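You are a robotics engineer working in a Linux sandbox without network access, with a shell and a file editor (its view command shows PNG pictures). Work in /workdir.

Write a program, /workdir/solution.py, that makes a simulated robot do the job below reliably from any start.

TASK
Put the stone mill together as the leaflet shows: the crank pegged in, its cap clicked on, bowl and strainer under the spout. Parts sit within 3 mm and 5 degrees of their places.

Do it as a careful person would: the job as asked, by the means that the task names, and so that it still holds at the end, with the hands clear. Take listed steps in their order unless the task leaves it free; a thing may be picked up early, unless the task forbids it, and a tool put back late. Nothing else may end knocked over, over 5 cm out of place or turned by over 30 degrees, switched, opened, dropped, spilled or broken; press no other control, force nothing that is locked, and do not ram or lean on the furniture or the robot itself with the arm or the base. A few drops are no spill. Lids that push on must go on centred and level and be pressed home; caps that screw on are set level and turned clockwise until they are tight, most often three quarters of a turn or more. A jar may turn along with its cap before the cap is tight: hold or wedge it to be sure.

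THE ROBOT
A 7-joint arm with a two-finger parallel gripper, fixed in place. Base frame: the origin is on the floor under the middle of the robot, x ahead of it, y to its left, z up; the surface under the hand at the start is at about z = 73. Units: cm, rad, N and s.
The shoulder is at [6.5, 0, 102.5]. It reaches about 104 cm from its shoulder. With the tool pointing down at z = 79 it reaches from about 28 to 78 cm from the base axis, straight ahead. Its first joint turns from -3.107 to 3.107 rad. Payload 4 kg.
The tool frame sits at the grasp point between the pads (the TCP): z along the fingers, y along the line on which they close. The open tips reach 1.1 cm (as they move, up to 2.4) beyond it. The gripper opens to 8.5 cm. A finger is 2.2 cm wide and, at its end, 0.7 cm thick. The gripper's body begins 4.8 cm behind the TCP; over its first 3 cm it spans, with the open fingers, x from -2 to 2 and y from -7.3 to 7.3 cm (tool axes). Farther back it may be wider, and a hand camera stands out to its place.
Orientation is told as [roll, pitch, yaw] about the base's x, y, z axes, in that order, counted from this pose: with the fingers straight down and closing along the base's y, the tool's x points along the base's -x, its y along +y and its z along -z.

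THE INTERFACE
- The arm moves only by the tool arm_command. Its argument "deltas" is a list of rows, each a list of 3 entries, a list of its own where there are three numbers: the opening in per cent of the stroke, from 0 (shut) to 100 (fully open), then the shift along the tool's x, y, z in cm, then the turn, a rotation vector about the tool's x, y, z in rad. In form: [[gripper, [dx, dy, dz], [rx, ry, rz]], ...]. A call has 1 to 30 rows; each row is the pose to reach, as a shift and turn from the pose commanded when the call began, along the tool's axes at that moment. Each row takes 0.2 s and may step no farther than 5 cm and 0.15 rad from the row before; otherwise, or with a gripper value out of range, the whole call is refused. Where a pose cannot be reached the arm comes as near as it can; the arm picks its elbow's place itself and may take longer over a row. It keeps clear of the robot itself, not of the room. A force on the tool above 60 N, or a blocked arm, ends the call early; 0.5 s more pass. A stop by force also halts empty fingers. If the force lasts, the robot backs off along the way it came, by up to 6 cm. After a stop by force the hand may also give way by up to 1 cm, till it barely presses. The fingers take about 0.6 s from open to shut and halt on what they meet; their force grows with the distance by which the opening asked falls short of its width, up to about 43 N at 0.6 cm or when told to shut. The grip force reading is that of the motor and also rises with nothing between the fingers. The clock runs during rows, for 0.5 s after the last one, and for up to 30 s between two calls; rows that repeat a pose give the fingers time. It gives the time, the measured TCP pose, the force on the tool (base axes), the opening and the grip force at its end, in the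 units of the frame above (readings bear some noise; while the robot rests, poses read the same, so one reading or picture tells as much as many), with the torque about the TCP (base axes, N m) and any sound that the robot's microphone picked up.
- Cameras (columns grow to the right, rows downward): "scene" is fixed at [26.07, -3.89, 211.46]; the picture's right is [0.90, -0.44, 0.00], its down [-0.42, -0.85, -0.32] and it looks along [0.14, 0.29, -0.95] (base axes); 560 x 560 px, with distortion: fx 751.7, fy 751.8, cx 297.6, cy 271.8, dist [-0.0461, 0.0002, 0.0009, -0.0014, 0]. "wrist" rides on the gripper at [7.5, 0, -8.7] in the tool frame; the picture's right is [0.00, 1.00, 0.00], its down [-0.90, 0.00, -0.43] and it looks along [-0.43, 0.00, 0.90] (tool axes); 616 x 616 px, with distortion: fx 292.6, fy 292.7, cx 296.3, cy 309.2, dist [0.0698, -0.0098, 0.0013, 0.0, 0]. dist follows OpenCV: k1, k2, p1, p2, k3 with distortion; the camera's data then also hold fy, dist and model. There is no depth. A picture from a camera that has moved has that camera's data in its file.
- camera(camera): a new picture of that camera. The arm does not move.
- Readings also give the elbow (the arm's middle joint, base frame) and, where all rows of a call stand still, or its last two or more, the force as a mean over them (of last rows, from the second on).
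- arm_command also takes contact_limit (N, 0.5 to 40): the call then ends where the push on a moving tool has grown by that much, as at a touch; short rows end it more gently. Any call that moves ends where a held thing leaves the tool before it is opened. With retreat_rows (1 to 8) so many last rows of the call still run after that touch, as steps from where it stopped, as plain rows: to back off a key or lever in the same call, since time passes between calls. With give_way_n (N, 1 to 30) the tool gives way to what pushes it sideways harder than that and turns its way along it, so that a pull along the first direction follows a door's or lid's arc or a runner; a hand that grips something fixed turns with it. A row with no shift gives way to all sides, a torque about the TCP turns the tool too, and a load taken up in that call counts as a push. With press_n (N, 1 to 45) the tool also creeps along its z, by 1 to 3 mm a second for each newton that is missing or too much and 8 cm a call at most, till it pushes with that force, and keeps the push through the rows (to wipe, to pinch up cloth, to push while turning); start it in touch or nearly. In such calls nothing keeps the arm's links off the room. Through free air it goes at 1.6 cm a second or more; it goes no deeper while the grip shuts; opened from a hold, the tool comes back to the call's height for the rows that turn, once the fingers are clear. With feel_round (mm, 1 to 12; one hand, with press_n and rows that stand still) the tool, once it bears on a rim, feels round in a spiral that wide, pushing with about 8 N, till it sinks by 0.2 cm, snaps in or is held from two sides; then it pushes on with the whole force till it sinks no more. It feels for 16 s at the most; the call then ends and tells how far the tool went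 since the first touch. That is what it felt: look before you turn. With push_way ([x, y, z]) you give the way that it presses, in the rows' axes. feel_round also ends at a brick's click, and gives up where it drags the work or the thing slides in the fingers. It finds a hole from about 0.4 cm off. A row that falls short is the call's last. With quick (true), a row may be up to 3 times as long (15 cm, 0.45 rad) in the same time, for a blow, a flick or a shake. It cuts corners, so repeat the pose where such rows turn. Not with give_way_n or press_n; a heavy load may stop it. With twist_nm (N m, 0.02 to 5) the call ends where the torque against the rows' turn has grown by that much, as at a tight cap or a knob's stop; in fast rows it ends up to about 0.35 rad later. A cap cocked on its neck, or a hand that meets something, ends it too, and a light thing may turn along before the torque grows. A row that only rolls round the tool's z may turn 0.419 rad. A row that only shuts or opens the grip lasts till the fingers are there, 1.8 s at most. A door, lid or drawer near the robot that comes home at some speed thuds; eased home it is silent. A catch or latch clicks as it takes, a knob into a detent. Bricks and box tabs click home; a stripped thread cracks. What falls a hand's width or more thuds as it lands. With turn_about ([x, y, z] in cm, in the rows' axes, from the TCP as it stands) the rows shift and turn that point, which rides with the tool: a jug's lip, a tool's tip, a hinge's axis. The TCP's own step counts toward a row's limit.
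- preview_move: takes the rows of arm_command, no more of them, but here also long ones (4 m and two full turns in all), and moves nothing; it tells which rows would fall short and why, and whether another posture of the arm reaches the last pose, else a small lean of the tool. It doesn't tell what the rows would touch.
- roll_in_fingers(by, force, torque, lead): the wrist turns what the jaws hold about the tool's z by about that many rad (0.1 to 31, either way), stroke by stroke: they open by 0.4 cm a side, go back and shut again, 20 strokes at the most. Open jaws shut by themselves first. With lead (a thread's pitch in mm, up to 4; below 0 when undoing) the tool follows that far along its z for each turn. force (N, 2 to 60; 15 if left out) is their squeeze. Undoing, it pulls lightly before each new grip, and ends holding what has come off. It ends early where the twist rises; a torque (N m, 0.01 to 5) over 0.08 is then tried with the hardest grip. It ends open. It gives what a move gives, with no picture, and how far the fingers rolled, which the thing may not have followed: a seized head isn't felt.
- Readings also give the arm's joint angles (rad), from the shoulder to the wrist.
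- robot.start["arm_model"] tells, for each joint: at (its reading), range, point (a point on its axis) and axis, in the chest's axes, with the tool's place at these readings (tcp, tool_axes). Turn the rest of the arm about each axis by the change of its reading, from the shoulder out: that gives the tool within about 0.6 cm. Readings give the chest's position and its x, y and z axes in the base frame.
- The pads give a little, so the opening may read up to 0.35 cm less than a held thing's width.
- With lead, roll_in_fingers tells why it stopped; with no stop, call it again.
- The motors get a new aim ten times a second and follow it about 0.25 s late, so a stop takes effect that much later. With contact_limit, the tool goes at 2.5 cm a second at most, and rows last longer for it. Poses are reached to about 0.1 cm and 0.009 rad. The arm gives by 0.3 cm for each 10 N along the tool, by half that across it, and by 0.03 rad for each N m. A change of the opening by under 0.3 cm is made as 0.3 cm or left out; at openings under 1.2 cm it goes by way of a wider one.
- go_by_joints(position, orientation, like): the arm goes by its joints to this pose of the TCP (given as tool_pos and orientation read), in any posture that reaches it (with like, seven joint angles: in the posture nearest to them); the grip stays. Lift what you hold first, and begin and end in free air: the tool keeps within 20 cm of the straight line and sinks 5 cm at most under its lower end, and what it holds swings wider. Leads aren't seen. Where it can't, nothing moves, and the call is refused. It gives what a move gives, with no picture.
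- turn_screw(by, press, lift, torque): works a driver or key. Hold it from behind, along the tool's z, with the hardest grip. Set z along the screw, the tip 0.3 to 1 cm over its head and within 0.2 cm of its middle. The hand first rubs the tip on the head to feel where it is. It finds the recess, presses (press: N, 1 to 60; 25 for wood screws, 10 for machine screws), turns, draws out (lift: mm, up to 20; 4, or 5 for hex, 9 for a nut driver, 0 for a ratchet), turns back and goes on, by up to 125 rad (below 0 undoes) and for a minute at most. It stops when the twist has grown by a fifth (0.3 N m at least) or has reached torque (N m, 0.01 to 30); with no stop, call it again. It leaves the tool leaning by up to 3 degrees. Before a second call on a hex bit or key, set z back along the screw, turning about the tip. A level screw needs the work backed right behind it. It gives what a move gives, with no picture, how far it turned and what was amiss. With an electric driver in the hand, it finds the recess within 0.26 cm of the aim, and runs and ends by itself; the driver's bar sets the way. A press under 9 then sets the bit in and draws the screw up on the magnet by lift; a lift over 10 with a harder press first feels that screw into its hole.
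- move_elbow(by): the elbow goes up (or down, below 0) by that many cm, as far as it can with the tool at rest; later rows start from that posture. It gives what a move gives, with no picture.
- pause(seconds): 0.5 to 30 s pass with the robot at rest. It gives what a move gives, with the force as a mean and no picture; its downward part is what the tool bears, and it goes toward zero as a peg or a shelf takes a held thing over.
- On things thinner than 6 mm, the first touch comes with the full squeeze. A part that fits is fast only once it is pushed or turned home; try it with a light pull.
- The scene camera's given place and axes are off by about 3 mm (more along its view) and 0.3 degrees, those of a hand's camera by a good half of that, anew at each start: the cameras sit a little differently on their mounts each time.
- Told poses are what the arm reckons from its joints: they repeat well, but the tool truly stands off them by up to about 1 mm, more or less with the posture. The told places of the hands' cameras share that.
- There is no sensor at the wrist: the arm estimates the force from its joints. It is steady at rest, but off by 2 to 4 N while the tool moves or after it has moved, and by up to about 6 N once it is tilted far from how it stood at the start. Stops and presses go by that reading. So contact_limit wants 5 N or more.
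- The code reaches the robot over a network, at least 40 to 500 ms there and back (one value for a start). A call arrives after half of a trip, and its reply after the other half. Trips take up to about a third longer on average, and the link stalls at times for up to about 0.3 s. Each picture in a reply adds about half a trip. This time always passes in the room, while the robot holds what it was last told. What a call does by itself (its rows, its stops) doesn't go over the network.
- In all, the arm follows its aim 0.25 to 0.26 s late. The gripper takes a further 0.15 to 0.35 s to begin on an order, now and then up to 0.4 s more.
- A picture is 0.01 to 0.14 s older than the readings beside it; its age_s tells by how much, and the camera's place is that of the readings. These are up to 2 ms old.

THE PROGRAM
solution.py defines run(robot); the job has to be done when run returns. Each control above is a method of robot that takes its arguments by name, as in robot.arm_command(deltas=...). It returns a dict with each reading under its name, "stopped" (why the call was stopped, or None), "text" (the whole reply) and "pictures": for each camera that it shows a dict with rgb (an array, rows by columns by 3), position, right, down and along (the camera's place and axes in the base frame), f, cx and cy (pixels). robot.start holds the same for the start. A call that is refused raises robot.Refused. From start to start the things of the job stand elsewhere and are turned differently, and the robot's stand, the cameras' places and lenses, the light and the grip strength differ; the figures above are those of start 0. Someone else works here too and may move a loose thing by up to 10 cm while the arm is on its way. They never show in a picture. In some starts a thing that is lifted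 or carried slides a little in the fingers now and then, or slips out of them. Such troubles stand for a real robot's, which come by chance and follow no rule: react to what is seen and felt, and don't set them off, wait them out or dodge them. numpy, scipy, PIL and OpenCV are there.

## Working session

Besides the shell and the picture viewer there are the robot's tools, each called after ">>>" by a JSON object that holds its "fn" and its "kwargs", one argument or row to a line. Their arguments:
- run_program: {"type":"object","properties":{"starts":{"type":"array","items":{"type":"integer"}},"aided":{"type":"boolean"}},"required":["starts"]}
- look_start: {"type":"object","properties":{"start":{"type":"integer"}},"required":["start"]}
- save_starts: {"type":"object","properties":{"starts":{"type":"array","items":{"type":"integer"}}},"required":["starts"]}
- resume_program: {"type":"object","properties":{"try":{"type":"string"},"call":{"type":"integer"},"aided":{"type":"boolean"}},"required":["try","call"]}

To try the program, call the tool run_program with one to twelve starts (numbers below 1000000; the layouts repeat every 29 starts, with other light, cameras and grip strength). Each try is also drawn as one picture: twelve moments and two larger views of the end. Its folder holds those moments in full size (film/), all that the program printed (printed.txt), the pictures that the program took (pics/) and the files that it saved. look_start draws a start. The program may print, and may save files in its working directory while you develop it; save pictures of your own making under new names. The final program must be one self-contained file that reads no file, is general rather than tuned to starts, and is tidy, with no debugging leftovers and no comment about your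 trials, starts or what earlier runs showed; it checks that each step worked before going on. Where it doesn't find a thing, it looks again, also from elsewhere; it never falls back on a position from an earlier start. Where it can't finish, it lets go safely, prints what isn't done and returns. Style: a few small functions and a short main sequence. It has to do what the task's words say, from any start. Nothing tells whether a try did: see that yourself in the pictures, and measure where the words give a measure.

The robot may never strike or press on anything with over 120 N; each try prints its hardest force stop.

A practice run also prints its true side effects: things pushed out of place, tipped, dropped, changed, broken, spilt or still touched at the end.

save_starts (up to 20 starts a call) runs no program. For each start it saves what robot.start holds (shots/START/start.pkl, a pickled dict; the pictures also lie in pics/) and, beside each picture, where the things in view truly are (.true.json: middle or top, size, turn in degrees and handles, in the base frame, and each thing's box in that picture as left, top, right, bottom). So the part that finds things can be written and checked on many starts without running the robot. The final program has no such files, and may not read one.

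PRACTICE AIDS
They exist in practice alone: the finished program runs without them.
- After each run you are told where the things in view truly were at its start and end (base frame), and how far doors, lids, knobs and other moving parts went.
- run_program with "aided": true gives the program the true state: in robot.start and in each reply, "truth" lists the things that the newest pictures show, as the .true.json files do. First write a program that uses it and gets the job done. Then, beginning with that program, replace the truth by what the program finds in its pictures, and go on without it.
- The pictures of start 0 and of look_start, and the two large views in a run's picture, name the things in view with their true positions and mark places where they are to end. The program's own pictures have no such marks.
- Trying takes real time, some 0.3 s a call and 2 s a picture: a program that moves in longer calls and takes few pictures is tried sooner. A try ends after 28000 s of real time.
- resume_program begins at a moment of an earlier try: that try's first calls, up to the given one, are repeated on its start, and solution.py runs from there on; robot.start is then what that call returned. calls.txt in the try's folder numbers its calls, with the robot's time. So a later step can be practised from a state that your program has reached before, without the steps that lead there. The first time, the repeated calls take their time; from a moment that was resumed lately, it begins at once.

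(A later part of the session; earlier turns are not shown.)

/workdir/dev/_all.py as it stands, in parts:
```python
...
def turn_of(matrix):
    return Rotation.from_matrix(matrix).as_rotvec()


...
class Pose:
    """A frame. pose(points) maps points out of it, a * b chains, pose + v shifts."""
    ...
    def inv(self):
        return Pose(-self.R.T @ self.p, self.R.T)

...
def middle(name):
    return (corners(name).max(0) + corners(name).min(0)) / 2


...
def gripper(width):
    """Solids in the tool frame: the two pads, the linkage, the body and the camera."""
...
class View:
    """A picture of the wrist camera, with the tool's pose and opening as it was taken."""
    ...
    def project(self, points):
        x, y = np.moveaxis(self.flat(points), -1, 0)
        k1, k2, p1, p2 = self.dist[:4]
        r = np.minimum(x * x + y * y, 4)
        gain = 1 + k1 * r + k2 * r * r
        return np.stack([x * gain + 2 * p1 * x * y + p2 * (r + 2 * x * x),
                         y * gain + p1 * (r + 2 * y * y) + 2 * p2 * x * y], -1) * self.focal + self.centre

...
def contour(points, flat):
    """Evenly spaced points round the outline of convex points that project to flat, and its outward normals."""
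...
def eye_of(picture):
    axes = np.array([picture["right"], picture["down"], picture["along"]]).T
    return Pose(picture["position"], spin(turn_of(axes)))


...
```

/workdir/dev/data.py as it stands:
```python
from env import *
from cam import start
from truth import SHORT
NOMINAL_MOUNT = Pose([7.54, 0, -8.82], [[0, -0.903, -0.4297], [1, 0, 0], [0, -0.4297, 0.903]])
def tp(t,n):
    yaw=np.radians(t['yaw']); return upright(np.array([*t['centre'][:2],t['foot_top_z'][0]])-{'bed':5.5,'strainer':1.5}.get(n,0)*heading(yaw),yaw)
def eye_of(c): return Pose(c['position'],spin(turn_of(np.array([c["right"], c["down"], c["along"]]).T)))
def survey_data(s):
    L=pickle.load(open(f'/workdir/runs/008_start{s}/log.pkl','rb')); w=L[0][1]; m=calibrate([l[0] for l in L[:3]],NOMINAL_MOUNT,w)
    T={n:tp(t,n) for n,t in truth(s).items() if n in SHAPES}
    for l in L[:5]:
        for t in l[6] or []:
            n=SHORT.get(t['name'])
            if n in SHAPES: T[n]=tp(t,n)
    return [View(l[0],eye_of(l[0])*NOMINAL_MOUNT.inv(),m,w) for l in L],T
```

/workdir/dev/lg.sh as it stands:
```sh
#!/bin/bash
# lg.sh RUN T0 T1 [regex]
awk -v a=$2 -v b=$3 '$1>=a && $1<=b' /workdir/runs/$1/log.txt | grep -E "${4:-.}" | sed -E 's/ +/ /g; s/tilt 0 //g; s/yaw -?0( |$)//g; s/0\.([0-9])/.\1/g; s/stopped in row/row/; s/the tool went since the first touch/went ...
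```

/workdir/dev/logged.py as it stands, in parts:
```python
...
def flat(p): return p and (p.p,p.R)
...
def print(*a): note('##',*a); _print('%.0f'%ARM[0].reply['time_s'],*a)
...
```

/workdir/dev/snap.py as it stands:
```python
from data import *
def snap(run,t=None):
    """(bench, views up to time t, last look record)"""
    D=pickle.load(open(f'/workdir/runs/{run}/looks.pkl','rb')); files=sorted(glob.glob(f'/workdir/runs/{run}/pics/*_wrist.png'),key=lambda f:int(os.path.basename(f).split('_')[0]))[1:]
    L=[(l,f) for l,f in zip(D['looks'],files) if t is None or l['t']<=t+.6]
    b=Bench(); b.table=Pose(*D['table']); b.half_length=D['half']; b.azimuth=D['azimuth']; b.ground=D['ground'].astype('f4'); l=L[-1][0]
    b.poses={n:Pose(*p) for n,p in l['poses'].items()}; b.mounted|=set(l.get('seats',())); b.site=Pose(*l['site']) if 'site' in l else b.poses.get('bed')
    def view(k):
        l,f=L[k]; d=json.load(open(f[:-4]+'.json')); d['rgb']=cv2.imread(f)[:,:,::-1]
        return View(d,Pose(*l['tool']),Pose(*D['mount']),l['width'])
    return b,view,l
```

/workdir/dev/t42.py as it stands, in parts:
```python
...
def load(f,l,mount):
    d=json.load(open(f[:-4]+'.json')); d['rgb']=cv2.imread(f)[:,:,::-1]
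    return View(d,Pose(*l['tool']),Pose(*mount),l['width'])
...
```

```bash
cd /workdir && W=180 dev/lg.sh 044_start136 0 420 | grep -v "out of reach" | head -90
```

```text
 8 swing [ .44 .22 -.3 1.51 .07 1.42 2.4 ] [ .85 -.24 -.02 2.12 -.02 .83 .03]
 25 plan bush 4.16 lean 7 w 2.00 target (64.00 25.00 73.00 yaw 22.5 tilt .0) shift None q [ 1.08 .28 -.09 1.59 .04 .84 -.02]
 57 hover bush (48.62 54.15 73.00 yaw 8.5 tilt .1) .94 moved .18 err [.22 .25 0. ] tilt 0
 67 took bush w 2.01 short .08
 74 held bush s1.00 slid [-.14 -.14 -.2 ] [ .2 8.2 -0. ] misfit [-8.63 31.46 .14] err [.15 .22 .21] tilt 1
 78 ! ['row 7: contact'] F [.4 .4 .6] z 76.2 w 2.01
 82 plan bush .00 lean 0 w 2.00 target None shift None q [ .42 1.31 .14 .34 -.13 1.77 .02]
 90 hover bush (63.88 25.02 73.03 yaw 22.5 tilt .5) .78 moved .13 err [-.02 .21 .03] tilt 0
 96 took bush w 2.01 short .02
 103 held bush s.93 slid [-.08 -.1 -.09] [.2 .2 0. ] misfit [3.45 .42 0. ] err [-.02 .17 .08] tilt 1
 103 mill bed s.84 err [-.04 .44 .42] | bed s.86 err [-.06 .43 .39] 
 106 held bush s1.00 slid [ .05 -.05 -.1 ] [.2 1.3 0. ] misfit [2.02 .08 .03] err [-.06 .25 .22] tilt 1
 106 mill bed s.85 err [-0. .43 .44] 
 111 ! ['row 10: contact'] F [-.5 -.4 .5] z 88.7 w 1.95
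 113 held bush s1.00 slid [-.03 -.02 -.03] [ 0. -.5 -0. ] misfit [-.21 .16 .01] err [-.05 .17 .24] tilt 2
 113 pushed bush True left -.23 F [-2.8 -4.6 11.3]
 118 in_place bush .85 misfit [-.05 .01 0. ] err [-.02 .32 .37] bed s.83 err [-.03 .46 .4 ] 
 118 plan pin .01 lean 0 w 1.00 target None shift None q [ .92 .74 -.02 1.19 .02 1.24 .07]
 124 stock: lost [('block', 'err [-.26 .24 .47] yaw 0')]
 124 ## pin: these have been moved: block
 139 detect block (19.44 43.28 73.40 yaw -44.9 tilt .4) .86 err [-.26 .27 .42] 
 139 stock: lost [('pin', 'err [-.19 .3 .44] tilt 0')]
 151 detect pin (14.50 48.22 73.84 yaw -44.8 tilt .4) .85 err [-.18 .31 .44] tilt 0
 151 in_place pin .00 misfit [0. 0. 0.] err [25.33 -2.53 1.5 ] bed s.76 err [-.19 .28 .49] | bush s.79 err [-.17 .17 .5 ] tilt 0
 163 in_place bush .84 misfit [-.02 .03 0. ] err [-.14 .16 .51] bed s.87 err [-.17 .27 .52] 
 163 reviewed; to do ['pin', 'stone', 'crank'] set()
 163 plan pin .02 lean 0 w 1.00 target None shift None q [ .98 .09 0. 2.08 .01 .53 -.01]
 174 hover pin (14.59 48.34 73.83 yaw 78.9 tilt .4) .77 moved .15 err [-.1 .43 .43] tilt 0
 181 took pin w .99 short .01
 187 held pin s1.00 slid [ .07 -.01 -.06] [ 0. 7.9 -0. ] misfit [4.34 .2 .14] err [.22 .47 .44] tilt 0
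 187 mill bed s.86 err [-.05 .47 .42] | bed s.87 err [-.05 .47 .41] | bush s.92 err [-.04 .35 .42] tilt 0
 189 held pin s1.00 slid [ .2 0. -.01] [ .1 9.2 -0. ] misfit [2.74 .63 .16] err [.41 .68 .43] tilt 8
 189 mill bed s.88 err [-.03 .5 .37] | bush s.90 err [-.01 .39 .38] tilt 0
 191 held pin s.98 slid [ .06 -.01 .03] [ 0. .3 -0. ] misfit [2.59 .05 0. ] err [.39 .82 .17] tilt 17
 191 mill bed s.64 err [-.04 .54 .29] | bush s.85 err [0. .41 .29] tilt 0
 196 ! ['row 8: contact'] F [-.3 .3 .8] z 9.8 w .96
 198 held pin s1.00 slid [ .05 -.01 .04] [ 0. 0. -0.] misfit [1.89 .26 0. ] err [.53 .92 .09] tilt 25
 198 pushed pin False left 1.95 F [ 1.9 .5 11.4]
 201 held pin s.83 slid [-0. .01 .02] [-.1 -.3 0. ] misfit [3.52 .09 .01] err [ .5 .93 -.09] tilt 30
 201 mill bed s.65 err [-0. .53 .3 ] | bush s.77 err [.03 .4 .3 ] tilt 0
 203 held pin s.85 slid [-.03 .01 -.01] [-.1 -.1 0. ] misfit [2.78 .04 0. ] err [ .55 1.02 -.02] tilt 29
 203 mill bed s.66 err [-.03 .52 .31] | bush s.88 err [.04 .41 .32] tilt 0
 209 ! ['row 16: contact'] F [-1.1 1.1 .2] z 89.6 w .96
 212 held pin s1.00 slid [ .08 -0. .08] [ 0. -.2 -0. ] misfit [.57 .28 0. ] err [ .67 1.15 -.21] tilt 39
 212 pushed pin False left .67 F [ .3 3.1 1.4]
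 215 held pin s.85 slid [-.01 -0. .05] [-.1 -1. 0. ] misfit [3.45 .13 .02] err [ .64 1.11 -.33] tilt 40
 215 mill bed s.64 err [-.01 .56 .32] | bush s.81 err [.03 .43 .33] tilt 0
 217 held pin s.70 slid [.16 .01 1.11] [-.1 .5 0. ] misfit [1.59 .16 .01] err [ .54 .98 -1.39] tilt 39
 217 mill bed s.63 err [.01 .55 .32] | bush s.88 err [.04 .43 .33] tilt 0
 219 held pin s.99 slid [-.62 -0. .39] [ .1 -16.4 -0. ] misfit [2.55 1.44 .28] err [ .14 .3 -1.61] tilt 39
 219 mill bed s.66 err [.01 .55 .29] | bush s.80 err [.04 .43 .3 ] tilt 0
 221 held pin s1.00 slid [ .12 -0. -.05] [ 0. 2.5 -0. ] misfit [2.82 .24 .04] err [ .41 .75 -1.38] tilt 23
 221 mill bed s.87 err [-.06 .44 .43] | bush s.95 err [-.04 .32 .44] tilt 0
 228 held pin s.72 slid [.03 0. .01] [-0. .2 0. ] misfit [-.19 .02 0. ] err [ .39 .73 -1.45] tilt 27
 228 pushed pin True left -.18 F [-1.8 -1.4 2.8]
 234 in_place pin .45 misfit [-.2 .25 0. ] err [ .26 .88 -.26] tilt 90 bed s.89 err [-.05 .46 .43] | bush s.77 err [-.01 .33 .44] tilt 0
 234 plan stone 2.57 lean 10 w 3.40 target None shift [-1.67 -4.18 -0. ] q [ .91 .72 -.03 1.11 .02 1.35 .11]
 241 hover stone (31.58 63.46 73.41 yaw 174.8 tilt .4) .96 moved .25 err [-.12 .24 .41] 
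 255 plan stone 1.26 lean 0 w 7.20 target None shift None q [ 1.16 .99 -.06 .94 .06 1.03 -.02]
 265 elbow [ 1.35 .95 .48 .91 -.4 1.33 -2.34] [ 1.29 .94 .32 .91 -.27 1.31 -2.41] [-.01 .01 .02]
 270 hover stone (3.05 59.04 73.43 yaw 169.9 tilt .3) .92 moved .71 err [ .14 -.27 .43] 
 274 ! ['row 11: contact'] F [ .6 -1.3 1. ] z 79.5 w 8.51
 278 ! ['row 10: contact'] F [-1.6 .2 2.1] z 79.5 w 8.51
 281 ! ['row 9: contact'] F [-1.4 .6 -2.3] z 79.1 w 8.51
 285 ! ['row 9: contact'] F [-.3 -1.1 2. ] z 79.5 w 8.51
 292 took stone w 7.19 short .45
 306 held stone s1.00 slid [ .24 -.17 .02] [ .7 -.5 -.5] misfit [5. .31 .02] err [.06 .31 .42] 
 306 mill bed s.88 err [.02 .47 .4 ] | bed s.86 err [-.03 .47 .42] 
 307 held stone s1.00 slid [ .02 -.01 -.01] [ .1 .3 -0. ] misfit [3.53 .04 .02] err [.06 .38 .47] 
 307 mill bed s.85 err [.01 .45 .42] 
 313 ! ['row 15: contact'] F [-.3 .5 -6.6] z 92.1 w 7.16
 315 held stone s1.00 slid [0. 0. 0.] [-0. -0. -0.] misfit [1.8 .05 .02] err [.05 .33 .42] tilt 1 
 315 pushed stone False left 1.79 F [.3 .5 2.7]
 319 held stone s1.00 slid [-.01 -0. 0. ] [ 0. -.1 0. ] misfit [4.43 .04 .02] err [.13 .37 .46] 
 319 mill bed s.89 err [.02 .45 .41] 
 320 held stone s1.00 slid [ 0. -0. -0.] [0. .1 0. ] misfit [3.45 .09 .02] err [.05 .35 .47] tilt 1 
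 320 mill bed s.83 err [-0. .45 .39] 
 326 ! ['row 15: contact'] F [ 1.2 .9 -6.3] z 92.1 w 7.16
 328 held stone s1.00 slid [0. 0. 0.] [-0. .1 -0. ] misfit [1.8 .06 .02] err [.15 .36 .41] tilt 1 
 328 pushed stone False left 1.80 F [.6 .2 2.2]
 332 held stone s1.00 slid [-0. -0. -0.] [ 0. -.1 0. ] misfit [4.39 .13 .02] err [.08 .29 .39] 
 332 mill bed s.87 err [.03 .44 .4 ] 
 333 held stone s1.00 slid [ 0. -0. -0.] [0. 0. 0.] misfit [3.62 .05 .02] err [.09 .31 .53] tilt 1 
 333 mill bed s.84 err [.02 .44 .45] 
 339 ! ['row 16: contact'] F [-.8 1. -6.4] z 92.1 w 7.16
 342 held stone s1.00 slid [-.01 0. 0. ] [-.1 -.1 -0. ] misfit [1.74 .18 .02] err [.14 .36 .4 ] tilt 1 
 342 pushed stone False left 1.74 F [-.1 0. 3.2]
 345 held stone s1.00 slid [-0. -0. 0.] [ 0. -0. 0.] misfit [4.36 .12 .02] err [.12 .38 .42] 
 345 mill bed s.84 err [.01 .45 .41] 
 346 held stone s1.00 slid [ .01 -0. -0. ] [0. .1 0. ] misfit [3.58 .09 .02] err [.06 .38 .41] tilt 1 
```

```bash
cd /workdir/dev && cat > t48.py <<'E'
from snap import *
ims=[]
for d in sorted(glob.glob('/workdir/runs/04[124]_start*')):
    D=pickle.load(open(d+'/looks.pkl','rb')); L=D['looks']
    files=sorted(glob.glob(d+'/pics/*_wrist.png'),key=lambda f:int(os.path.basename(f).split('_')[0]))[1:]
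    p=json.load(open(files[0][:-4]+'.json')); told=Pose(*L[0]['tool']).inv()*eye_of(p); m=Pose(*D['mount'])
    l=L[14]; T=l['true']; b=Pose(*l['poses']['bed'])
    print(d[-3:],'corr',m.p-told.p,np.degrees(turn_of(m.R@told.R.T)),'w',L[0]['width'],'bed err',Pose(*l['site'])(middle('bed'))-T['bed']['centre'])
E
python3 t48.py
```

```text
112 corr [-0.15 -0.18  0.25] [ 0.01  0.02 -0.04] w 8.51 bed err [ 0.15 -0.01 -0.  ]
113 corr [-0.33  0.03  0.21] [ 0.02 -0.01 -0.01] w 8.51 bed err [-0.08 -0.01 -0.  ]
114 corr [-0.02 -0.21  0.16] [-0.03 -0.01 -0.01] w 8.52 bed err [-0.04  0.11  0.02]
115 corr [-0.03 -0.18  0.07] [-0.15  0.03  0.18] w 8.51 bed err [-0.4  -0.13 -0.24]
116 corr [-0.19 -0.01 -0.  ] [-0.07 -0.    0.06] w 8.51 bed err [ 0.07  0.17 -0.  ]
117 corr [-0.   -0.14 -0.17] [ 0.06  0.02 -0.1 ] w 8.52 bed err [-0.05  0.02  0.05]
118 corr [-0.13 -0.13 -0.06] [-0.02 -0.   -0.03] w 8.51 bed err [0.09 0.12 0.12]
119 corr [-0.03  0.04 -0.02] [-0.17 -0.02  0.12] w 8.52 bed err [-0.13 -0.27 -0.17]
120 corr [-0.18 -0.19  0.23] [-0.1  -0.    0.04] w 8.52 bed err [ 0.    0.07 -0.05]
121 corr [-0.05  0.11  0.13] [-0.06 -0.01  0.01] w 8.52 bed err [0.07 0.14 0.01]
122 corr [-0.   -0.12 -0.11] [0.03 0.02 0.03] w 8.52 bed err [-0.1   0.08 -0.06]
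123 corr [-0.14  0.05  0.12] [0.04 0.01 0.01] w 8.51 bed err [ 0.15 -0.01  0.31]
112 corr [-0.14 -0.19  0.23] [ 0.    0.02 -0.04] w 8.51 bed err [ 0.15  0.   -0.03]
115 corr [-0.03 -0.18  0.08] [-0.15  0.03  0.18] w 8.51 bed err [-0.41 -0.15 -0.22]
117 corr [-0.03 -0.13 -0.15] [ 0.07  0.02 -0.1 ] w 8.52 bed err [-0.04  0.02  0.03]
123 corr [-0.17  0.02  0.16] [ 0.05  0.01 -0.01] w 8.51 bed err [0.14 0.02 0.22]
124 corr [0.03 0.11 0.06] [-0.1  -0.    0.05] w 8.53 bed err [0.15 0.09 0.12]
125 corr [-0.17 -0.06 -0.08] [-0.05  0.01  0.01] w 8.52 bed err [-0.01 -0.02 -0.1 ]
126 corr [-0.04  0.09  0.19] [-0.04 -0.04  0.  ] w 8.52 bed err [-0.02  0.07  0.08]
127 corr [ 0.1   0.27 -0.13] [-0.14  0.03  0.07] w 8.51 bed err [-0.03  0.12 -0.14]
128 corr [ 0.13 -0.07  0.01] [ 0.11  0.01 -0.11] w 8.53 bed err [-0.03 -0.06 -0.06]
129 corr [-0.16 -0.16  0.31] [0.02 0.02 0.02] w 8.52 bed err [ 0.11 -0.01 -0.03]
130 corr [-0.22  0.07  0.18] [ 0.06  0.03 -0.13] w 8.53 bed err [ 0.02 -0.06 -0.  ]
131 corr [-0.07 -0.02  0.07] [-0.06  0.01  0.02] w 8.52 bed err [-0.01 -0.01 -0.04]
132 corr [-0.06 -0.16  0.27] [-0.   -0.02 -0.06] w 8.51 bed err [ 0.13  0.11 -0.  ]
133 corr [-0.24 -0.07 -0.01] [ 0.02 -0.    0.02] w 8.53 bed err [ 0.01 -0.1   0.01]
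134 corr [-0.   -0.07 -0.08] [ 0.02 -0.02 -0.03] w 8.53 bed err [-0.07 -0.01 -0.01]
135 corr [ 0.39  0.08 -0.08] [ 0.17 -0.02 -0.14] w 8.51 bed err [0.13 0.43 0.41]
136 corr [ 0.02  0.04 -0.19] [ 0.08 -0.01 -0.05] w 8.51 bed err [-0.17  0.35  0.47]
137 corr [ 0.02 -0.01 -0.05] [ 0.08  0.   -0.1 ] w 8.52 bed err [-0.15 -0.04 -0.05]
138 corr [ 0.15 -0.12 -0.02] [ 0.01 -0.03 -0.05] w 8.53 bed err [0.01 0.13 0.07]
139 corr [0.02 0.08 0.12] [-0.03  0.01  0.01] w 8.52 bed err [-0.07  0.05 -0.03]
```

```bash
cd /workdir/dev && cat draw.py | head -30; cat > t49.py <<'E'
from snap import *
def calib_data(run):
    d='/workdir/runs/'+run; D=pickle.load(open(d+'/looks.pkl','rb')); L=D['looks']
    files=sorted(glob.glob(d+'/pics/*_wrist.png'),key=lambda f:int(os.path.basename(f).split('_')[0]))[1:]
    P=[]
    for f in files[:5]:
        p=json.load(open(f[:-4]+'.json')); p['rgb']=cv2.imread(f)[:,:,::-1]; P.append(p)
    return P,Pose(*L[0]['tool']).inv()*eye_of(P[0]),Pose(*D['mount']),L[0]['width']
if __name__=='__main__':
  rows=[]
  for run in sys.argv[1:]:
    P,told,m,w=calib_data(run); row=[]
    v=View(P[0],Pose(),m,w); S=6
    for s in gripper(w)[:2]:
        c=v.project(s.middle).astype(int); x0,y0=np.clip(c[0]-65,0,616-130),c[1]-50
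        im=cv2.resize(np.ascontiguousarray(P[0]['rgb'][y0:y0+100,x0:x0+130,::-1]),None,fx=S,fy=S,interpolation=cv2.INTER_CUBIC)
        im=(255*(im/255.)**.6).astype('u1')
        for mm,col in ((m,(255,0,255)),(told,(0,255,255))):
            vv=View(P[0],Pose(),mm,w); pts,_=contour(s.points,vv.flat(s.points)*vv.focal)
            for q in vv.project(pts)[::2]: cv2.circle(im,tuple(((q-[x0,y0]+.5)*S-.5).astype(int)),1,col,-1)
        row.append(im)
    rows.append(np.hstack(row))
  cv2.imwrite('/tmp/h.png',np.vstack(rows))
E
python3 t49.py 044_start135 044_start136
```

```text
def show(view,shape,pose,size=420,others=(),label=''):
    a,n,_=outline(view,shape,pose,others); uv=view.project(pose(a))
    allp=view.project(pose(np.vstack([s.points for s in shape.solids]))).clip(0,len(view.rgb))
    c=(allp.max(0)+allp.min(0))/2; z=min(7,size/((allp.max(0)-allp.min(0)).max()+36))
    M=np.array([[z,0,size/2-c[0]*z],[0,z,size/2-c[1]*z]]); im=cv2.warpAffine(np.clip(view.rgb[:,:,::-1]*1.2,0,255).astype('u1'),M,(size,size),flags=cv2.INTER_CUBIC)
    for q in uv*z+M[:,2]: cv2.circle(im,tuple(np.round(q*8).astype(int)),6,(255,0,255),-1,cv2.LINE_AA,3)
    cv2.putText(im,label,(4,16),0,.5,(0,255,255),1,cv2.LINE_AA)
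    return im
def tile(ims,n=4):
    ims=list(ims)+[ims[0]*0]*(-len(ims)%n); return np.vstack([np.hstack(ims[i:i+n]) for i in range(0,len(ims),n)])
Pose.__repr__=lambda s:'(%.2f %.2f %.2f yaw %.1f tilt %.1f)'%(*s.p,np.degrees(s.yaw),np.degrees(s.tilt))
np.set_printoptions(precision=2,suppress=True,linewidth=170)
```

View /tmp/h.png

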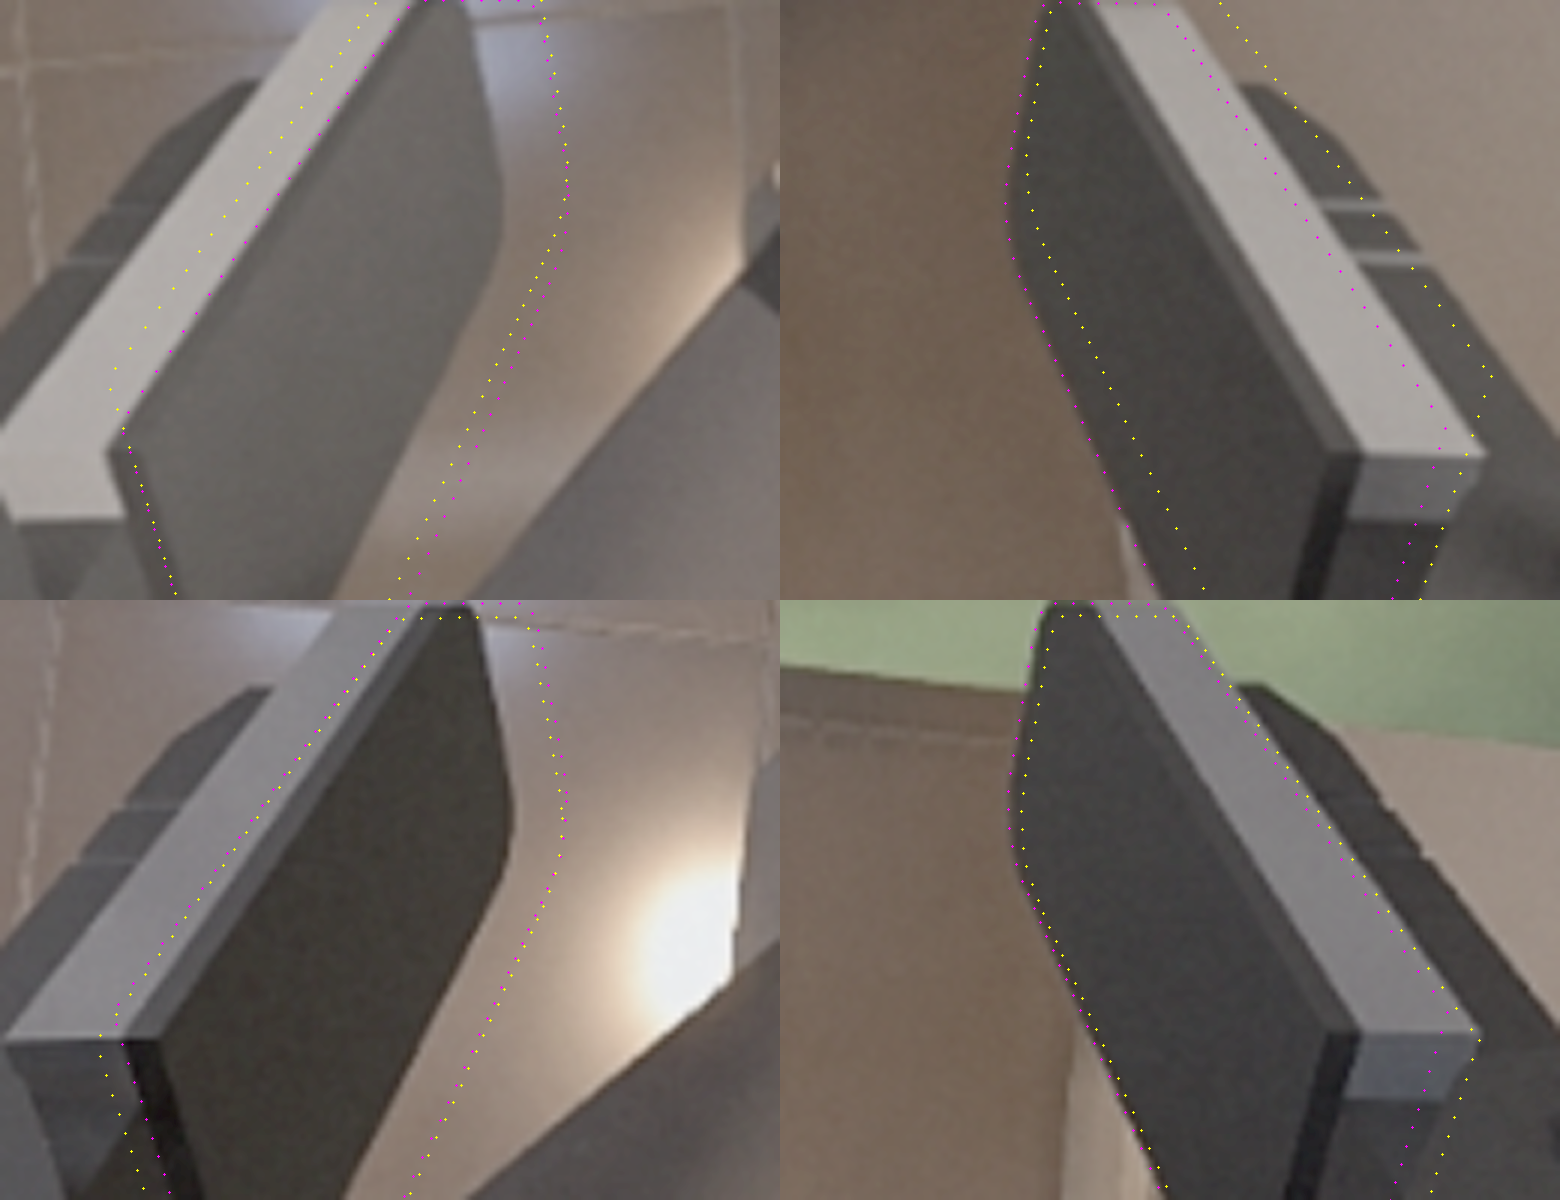

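```bash
cd /workdir; ls; ls src dev; grep -n "def calibrate" -A60 src/c_vision.py
```

```text
__pycache__
dev
pics
runs
shots
solution.py
src
start0
dev:
_all.py
aided.py
base0.py
build.sh
cam.py
colours.pkl
crop.py
data.py
dims.py
dims2.py
draw.py
e039.txt
ends.py
env.py
errs.py
good.txt
inject.py
lg.sh
lib.py
logged.py
m1.py
m2.py
mont.py
ov.py
ov2.py
pr.sh
reg.py
resume.py
slips.py
snap.py
sub.py
surveyonly.py
t1.py
t10.py
t11.py
t12.py
t13.py
t14.py
t15.py
t16.py
t17.py
t18.py
t19.py
t2.py
t20.py
t21.py
t22.py
t23.py
t24.py
t3.py
t30.py
t31.py
t32.py
t33.py
t34.py
t35.py
t36.py
t37.py
t38.py
t39.py
t4.py
t40.py
t41.py
t42.py
t43.py
t44.py
t45.py
t46.py
t47.py
t48.py
t49.py
t5.py
t6.py
t7.py
t8.py
t9.py
truth.py
verdict.py
vis0.py
world.py

src:
a_geometry.py
b_things.py
c_vision.py
d_arm.py
e_bench.py
f_plan.py
g_steps.py
169:def calibrate(pictures, mount, width):
170-    """The wrist camera's true place on the tool, from where it shows the open finger pads."""
171-    views = [View(picture, Pose(), mount, width) for picture in pictures]
172-    for view in views:
173-        view.blinds = [(Solid([[x, side * (width / 2 + y), z] for x in (-wide, wide) for y in (near, 2) for z in span]),
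174-                        Pose()) for side in (-1, 1)
175-                       for wide, near, span in ((1.2, 0.6, (0.1, -3)), (1.3, -0.1, (-2.4, -4)))]
176-    pose, _ = fit(views, Shape(gripper(width)[:2]), Pose(), [0.3, 0.3, 0.4, 0.003, 0.003, 0.003])
177-    return pose.inv() * mount
178-
179-
```

```bash
cd /workdir; cat dev/t49.py; cat dev/t48.py; cat dev/env.py; cat dev/build.sh
```

```text
from snap import *
def calib_data(run):
    d='/workdir/runs/'+run; D=pickle.load(open(d+'/looks.pkl','rb')); L=D['looks']
    files=sorted(glob.glob(d+'/pics/*_wrist.png'),key=lambda f:int(os.path.basename(f).split('_')[0]))[1:]
    P=[]
    for f in files[:5]:
        p=json.load(open(f[:-4]+'.json')); p['rgb']=cv2.imread(f)[:,:,::-1]; P.append(p)
    return P,Pose(*L[0]['tool']).inv()*eye_of(P[0]),Pose(*D['mount']),L[0]['width']
if __name__=='__main__':
  rows=[]
  for run in sys.argv[1:]:
    P,told,m,w=calib_data(run); row=[]
    v=View(P[0],Pose(),m,w); S=6
    for s in gripper(w)[:2]:
        c=v.project(s.middle).astype(int); x0,y0=np.clip(c[0]-65,0,616-130),c[1]-50
        im=cv2.resize(np.ascontiguousarray(P[0]['rgb'][y0:y0+100,x0:x0+130,::-1]),None,fx=S,fy=S,interpolation=cv2.INTER_CUBIC)
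        im=(255*(im/255.)**.6).astype('u1')
        for mm,col in ((m,(255,0,255)),(told,(0,255,255))):
            vv=View(P[0],Pose(),mm,w); pts,_=contour(s.points,vv.flat(s.points)*vv.focal)
            for q in vv.project(pts)[::2]: cv2.circle(im,tuple(((q-[x0,y0]+.5)*S-.5).astype(int)),1,col,-1)
        row.append(im)
    rows.append(np.hstack(row))
  cv2.imwrite('/tmp/h.png',np.vstack(rows))
from snap import *
ims=[]
for d in sorted(glob.glob('/workdir/runs/04[124]_start*')):
    D=pickle.load(open(d+'/looks.pkl','rb')); L=D['looks']
    files=sorted(glob.glob(d+'/pics/*_wrist.png'),key=lambda f:int(os.path.basename(f).split('_')[0]))[1:]
    p=json.load(open(files[0][:-4]+'.json')); told=Pose(*L[0]['tool']).inv()*eye_of(p); m=Pose(*D['mount'])
    l=L[14]; T=l['true']; b=Pose(*l['poses']['bed'])
    print(d[-3:],'corr',m.p-told.p,np.degrees(turn_of(m.R@told.R.T)),'w',L[0]['width'],'bed err',Pose(*l['site'])(middle('bed'))-T['bed']['centre'])
import glob,sys,pickle,os,time,json
sys.path.insert(0,'/workdir/dev')
exec(compile(''.join(open(f).read() for f in sorted(glob.glob('/workdir/src/*.py')))+open('/workdir/dev/draw.py').read(),'/workdir/dev/_all.py','exec'))
open('/workdir/dev/_all.py','w').write(''.join(open(f).read() for f in sorted(glob.glob('/workdir/src/*.py')))+open('/workdir/dev/draw.py').read())
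from truth import truth
#!/bin/bash
cd /workdir; cat src/*.py dev/draw.py dev/logged.py > solution.py
if [ -n "$1" ]; then cat dev/inject.py >> solution.py; echo "$1" >> solution.py; fi
python3 -m py_compile solution.py
```

```bash
cd /workdir; cat src/a_geometry.py src/c_vision.py
```

```text
"""Puts the stone mill together in the order of its leaflet. Units: cm, rad, N."""
import re
from collections import Counter, defaultdict, namedtuple
from contextlib import suppress
from functools import cached_property, lru_cache

import cv2
import numpy as np
from scipy import ndimage
from scipy.spatial import KDTree
from scipy.spatial.transform import Rotation

X, Y, UP = np.eye(3)
TABLE = 73.0


# ---------------------------------------------------------------- geometry

def unit(v):
    return v / (np.linalg.norm(v, axis=-1, keepdims=True) + 1e-12)


def spin(vector):
    return Rotation.from_rotvec(vector).as_matrix()


def turn_of(matrix):
    return Rotation.from_matrix(matrix).as_rotvec()


def heading(angle):
    return np.array([np.cos(angle), np.sin(angle), 0.0])


def wrap(angle):
    return (angle + np.pi) % (2 * np.pi) - np.pi


def around(count):
    return np.arange(count) * 2 * np.pi / count


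def spread(points, count):
    """So many of the points, each as far as can be from those before it."""
    chosen = [points[KDTree(points).query(points.mean(0))[1]]]
    while len(chosen) < count:
        chosen.append(points[KDTree(chosen).query(points)[0].argmax()])
    return np.array(chosen)


class Pose:
    """A frame. pose(points) maps points out of it, a * b chains, pose + v shifts."""

    def __init__(self, p=(0, 0, 0), R=np.eye(3)):
        self.p, self.R = np.array(p, float), np.array(R, float)

    def __call__(self, points):
        return np.asarray(points, float) @ self.R.T + self.p

    def __mul__(self, other):
        return Pose(self(other.p), self.R @ other.R)

    def __add__(self, shift):
        return Pose(self.p + shift, self.R)

    def inv(self):
        return Pose(-self.R.T @ self.p, self.R.T)

    def nudged(self, step):
        return Pose(self.p + step[:3], spin(step[3:]) @ self.R)

    def turned(self, vector, about):
        return Pose(about + spin(vector) @ (self.p - about), spin(vector) @ self.R)

    @property
    def yaw(self):
        return np.arctan2(self.R[1, 0], self.R[0, 0])

    @property
    def tilt(self):
        return np.arccos(np.clip(self.R[2, 2], -1, 1))


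def upright(p, yaw=0.0):
    return Pose(p, spin(UP * yaw))


def hand(p, yaw, lean=0.0):
    """Tool pose, fingers down, with the camera side toward yaw and the tips leaning to it."""
    return Pose(p, spin(UP * yaw) @ np.diag([1.0, -1, -1]) @ spin(Y * lean))


FACETS = np.array([heading(a) * np.cos(e) + UP * np.sin(e) for a in around(16)
                   for e in np.radians([-55, -27, 0, 27, 55])] + [UP, -UP])


class Solid:
    """A convex piece: its corner points, and planes that enclose them."""

    def __init__(self, points, colour=None):
        self.points, self.colour = np.array(points, float), colour
        self.bounds = (self.points @ FACETS.T).max(0)
        self.middle = (self.points.max(0) + self.points.min(0)) / 2
        self.radius = np.linalg.norm(self.points - self.middle, axis=1).max()

    def stretch(self, start, rays, margin=0.0):
        """Where each line start + t * ray enters and leaves the solid, swollen by the margin."""
        slope = rays @ FACETS.T + 1e-9
        meet = (self.bounds + margin - start @ FACETS.T) / slope
        return np.where(slope < 0, meet, -np.inf).max(-1), np.where(slope > 0, meet, np.inf).min(-1)

    def hides(self, eye, points, margin):
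        """Which points lie behind the solid as seen from the eye."""
        rays = points - eye
        hidden = np.linalg.norm(np.cross(unit(rays), self.middle - eye), axis=1) < self.radius + margin
        if hidden.any():
            enter, leave = self.stretch(eye, rays[hidden], margin)
            hidden[hidden] = enter.clip(0) < leave.clip(None, 1)
        return hidden

    def filling(self, spacing):
        """A lattice of points that fills the solid."""
        axes = [np.linspace(a, b, int((b - a) / spacing) + 2) for a, b in zip(self.points.min(0), self.points.max(0))]
        points = np.stack(np.meshgrid(*axes), -1).reshape(-1, 3)
        return points[(points @ FACETS.T - self.bounds).max(1) < 0.01]


def ring(radius, z, x=0.0, y=0.0, count=64):
    a = around(count)
    return np.c_[x + radius * np.cos(a), y + radius * np.sin(a), np.full(count, z)]


def lathe(colour, *profile):
    return Solid(np.vstack([ring(r, z) for r, z in profile]), colour)


def pit(radius, z, x=0.0):
    """The dark mouth of a hole in a top face, or in the bottom face if z is 0."""
    return Solid(np.vstack([ring(radius, z + out if z else -out, x) for out in (0.03, 0.04)]), "dark")


def slab(colour, x0, x1, half, z0, z1, corner=0.15, bevel=0.1):
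    levels = ((z0, bevel), (z0 + bevel, 0), (z1 - bevel, 0), (z1, bevel))
    return Solid(np.vstack([ring(corner - cut, z, x, y, 12) for z, cut in levels
                            for x in (x0 + corner, x1 - corner)
                            for y in (corner - half, half - corner)]), colour)


# ---------------------------------------------------------------- measuring in pictures

# Each material's stretch, and its width, in the plane of log(R/G) and log(B/G) counted from the table's green.
COLOURS = {"table": ((0, -0.04), (0, 0.04), 0.045), "grey": ((0.15, 0.27), (0.22, 0.18), 0.04),
           "blue": ((0.03, 0.42), (-0.25, 0.65), 0.09), "pale": ((0.28, -0.03), (0.45, -0.27), 0.045),
           "wood": ((0.44, 0.03), (0.62, -0.28), 0.04), "bronze": ((0.42, -0.42), (0.5, -1.1), 0.1),
           "red": ((0.62, 0.16), (0.95, -0.05), 0.1)}


class View:
    """A picture of the wrist camera, with the tool's pose and opening as it was taken."""

    def __init__(self, picture, tool, mount, width):
        self.rgb = picture["rgb"].astype(np.float32)
        self.tool, self.eye = tool, tool * mount
        self.focal = np.array([picture["f"], picture["fy"]])
        self.centre = np.array([picture["cx"], picture["cy"]])
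        self.dist = np.array(picture["dist"], float)
        self.blinds = [(solid, tool) for solid in gripper(round(width, 1))[:7]]

    @cached_property
    def chances(self):
        """For each material, a picture of the chance that a pixel shows it."""
        light = np.log(cv2.GaussianBlur(self.rgb, (0, 0), 0.7) + 6)
        tint = light[..., ::2] - light[..., 1:2]
        green = (tint[..., 0] < -0.02) & (tint[..., 1] < -0.12) & (light[..., 1] > 3.5)
        tint -= np.median(tint[green], 0) if green.mean() > 0.01 else (-0.13, -0.28)
        likely = {}
        for name, (start, end, width) in COLOURS.items():
            off, along = tint - np.float32(start), np.float32(end) - np.float32(start)
            off -= (off @ along / (along @ along)).clip(0, 1)[..., None] * along
            likely[name] = (1 + (off ** 2).sum(2) / (6 * width ** 2)) ** -4
        total = sum(likely.values()) + 0.01
        chances = {name: value / total for name, value in likely.items()}
        bright = light.mean(2)
        darker = cv2.resize(cv2.medianBlur((bright[::4, ::4] * 40).astype(np.uint8), 25), bright.shape) / 40 - bright
        chances["dark"] = np.float32((darker - 0.3) / 0.4).clip(0, 1)
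        patches = ndimage.label(chances["red"] > 0.5)[0]
        chances["card"] = np.float32((patches > 0) & (np.bincount(patches.ravel())[patches] > 10000))
        if chances["card"].any():
            duller = np.average(light[..., 0], weights=chances["card"]) - light[..., 0]
            chances["red"] *= 1 - chances["card"] * (1.6 - 4 * duller).clip(0, 1)
        chances["grey"] += chances["blue"] * (bright > 5.1)
        stony = np.percentile(bright[chances["grey"] >= 0.5 * chances["grey"].max()], 90)
        chances["gleam"] = cv2.dilate(chances["grey"] * (7 * (bright - stony) - 0.7).clip(0, 1), np.ones((3, 3)))
        chances["steel"] = chances["grey"]
        return chances

    def flat(self, points):
        local = (points - self.eye.p) @ self.eye.R
        return local[..., :2] / np.maximum(local[..., 2:], 0.1)

    def project(self, points):
        x, y = np.moveaxis(self.flat(points), -1, 0)
        k1, k2, p1, p2 = self.dist[:4]
        r = np.minimum(x * x + y * y, 4)
        gain = 1 + k1 * r + k2 * r * r
        return np.stack([x * gain + 2 * p1 * x * y + p2 * (r + 2 * x * x),
                         y * gain + p1 * (r + 2 * y * y) + 2 * p2 * x * y], -1) * self.focal + self.centre

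    def sees(self, points, others=()):
        """Which points are in the picture, and behind neither the gripper nor the others."""
        pixels = self.project(points)
        seen = ((pixels > 4) & (pixels < len(self.rgb) - 5)).all(1)
        for solid, pose in self.blinds + list(others):
            back = pose.inv()
            seen &= ~solid.hides(back(self.eye.p), back(points), 0.02)
        return seen


def sample(image, pixels):
    pixels = pixels.astype(np.float32)
    return cv2.remap(image, pixels[..., 0], pixels[..., 1], cv2.INTER_CUBIC, borderMode=cv2.BORDER_REPLICATE)


def lookup(image, pixels):
    """The image at these pixels, and whether they lie in it."""
    index = np.rint(pixels).astype(int)
    kept = index.clip(0, len(image) - 1)
    return image[kept[..., 1], kept[..., 0]], (kept == index).all(-1)


def contour(points, flat):
    """Evenly spaced points round the outline of convex points that project to flat, and its outward normals."""
    order = cv2.convexHull(flat.astype(np.float32), returnPoints=False)[:, 0]
    order = np.r_[order, order[0]]
    run = np.r_[0, np.cumsum(np.linalg.norm(np.diff(flat[order], axis=0), axis=1))] + 1e-9
    at = np.linspace(0, run[-1], int(np.clip(run[-1] / 1.5, 16, 300)), endpoint=False)
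    columns = np.c_[points, flat][order].T
    before, here, after = (np.column_stack([np.interp((at + d) % run[-1], run, column) for column in columns])
                           for d in (-1, 0, 1))
    along = unit((after - before)[:, 3:])
    return here[:, :3], np.c_[along[:, 1], -along[:, 0]]


def outline(view, shape, pose, others=()):
    """The points of a thing's edges that the view shows, their normals and the colour within them."""
    found, eye = [], pose.inv()(view.eye.p)
    for piece in list(shape.solids) + list(shape.marks):
        solid = isinstance(piece, Solid)
        points = piece.points if solid else piece
        points, normals = contour(points, view.flat(pose(points)) * view.focal)
        nearer = points + 0.15 * unit(eye - points)
        keep = np.ones(len(points), bool)
        for own in shape.solids:
            if own is not piece:
                keep &= ~own.hides(eye, nearer, 0.0)
                if solid and own.colour == piece.colour:
                    keep &= ~own.hides(eye, points + 3 * unit(points - eye), 0.03)
        if shape.mouth and not solid:
            keep |= shape.mouth.hides(eye, points, 0.0)
        keep &= view.sees(pose(nearer), others)
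        found.append((points[keep], normals[keep], np.full(keep.sum(), piece.colour if solid else None, object)))
    return [np.concatenate(column) for column in zip(*found)]


def nearest_edges(view, pixels, normals, colours, reach):
    """Offset along each normal to the likeliest edge, best one where the colour ends, and that edge's strength."""
    steps = np.arange(-reach - 1.5, reach + 1.6, 0.5)
    lines = pixels[:, None] + steps[:, None] * normals[:, None]
    strips = ndimage.gaussian_filter1d(sample(view.rgb, lines), 1.5, axis=0)
    own = np.zeros(lines.shape[:2])
    for colour in set(colours) - {None}:
        own[colours == colour] = sample(view.chances[colour], lines[colours == colour])
    ending = -7.5 * ndimage.gaussian_filter1d(own, 3, axis=1, order=1, mode="nearest")
    slope = 2 * ndimage.gaussian_filter1d(strips, 1.2, axis=1, order=1)
    grey = slope.mean(2, keepdims=True)
    edge = np.sqrt(grey[..., 0] ** 2 + 4 * ((slope - grey) ** 2).sum(2))
    if reach > 8:
        edge = 10 * ending.clip(0)
    peaks = edge * (edge == ndimage.maximum_filter1d(edge, 3, axis=1))
    peaks[:, :2] = peaks[:, -2:] = 0
    appeal = np.sqrt(peaks) * (1 + 2 * ending.clip(-0.25, 1)) * np.exp(-0.5 * (steps / reach) ** 2)
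    best = appeal.argmax(1).clip(1, len(steps) - 2)
    rows = np.arange(len(best))
    a, b, c = (edge[rows, best + d] for d in (-1, 0, 1))
    return steps[best] + 0.25 * np.clip((a - c) / (a - 2 * b + c - 1e-6), -1, 1), peaks[rows, best]


def fit(views, shape, pose, slack, others=(), reaches=(8, 5, 3, 2, 2)):
    """Lays a thing's outline onto the pictures' edges.

    The rows of slack are the shifts and turns that the pose is likely to be off by.
    Returns the pose and the share of the outline that has an edge under it.
    """
    slack = np.diag(slack) if np.ndim(slack) == 1 else np.array(slack)
    amounts = np.zeros(len(slack))
    for reach in reaches:
        now, rows = pose.nudged(amounts @ slack), []
        for view in views:
            points, normals, colours = outline(view, shape, now, others)
            if len(points) >= 8:
                pixels = view.project(now(points))
                moves = [((view.project(now.nudged(s * 1e-3)(points)) - pixels) * normals).sum(1) * 1e3
                         for s in slack]
                rows.append(np.column_stack(moves + list(nearest_edges(view, pixels, normals, colours, reach))))
        if not rows:
            return pose, 0.0
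        rows = np.vstack(rows)
        moves, offsets, trust = rows[:, :-2], rows[:, -2], np.minimum(rows[:, -1] / 6, 1) ** 2
        step = np.zeros(len(slack))
        for scale in reach / np.arange(1, 5):
            weighted = moves.T * trust / (1 + ((offsets - moves @ step) / scale) ** 2) ** 2 / 4
            step = np.linalg.solve(weighted @ moves + np.eye(len(slack)), weighted @ offsets - amounts)
        amounts += step
    return pose.nudged(amounts @ slack), float(np.mean((trust > 0.3) & (abs(offsets - moves @ step) < 1)))


def calibrate(pictures, mount, width):
    """The wrist camera's true place on the tool, from where it shows the open finger pads."""
    views = [View(picture, Pose(), mount, width) for picture in pictures]
    for view in views:
        view.blinds = [(Solid([[x, side * (width / 2 + y), z] for x in (-wide, wide) for y in (near, 2) for z in span]),
                        Pose()) for side in (-1, 1)
                       for wide, near, span in ((1.2, 0.6, (0.1, -3)), (1.3, -0.1, (-2.4, -4)))]
    pose, _ = fit(views, Shape(gripper(width)[:2]), Pose(), [0.3, 0.3, 0.4, 0.003, 0.003, 0.003])
    return pose.inv() * mount
```

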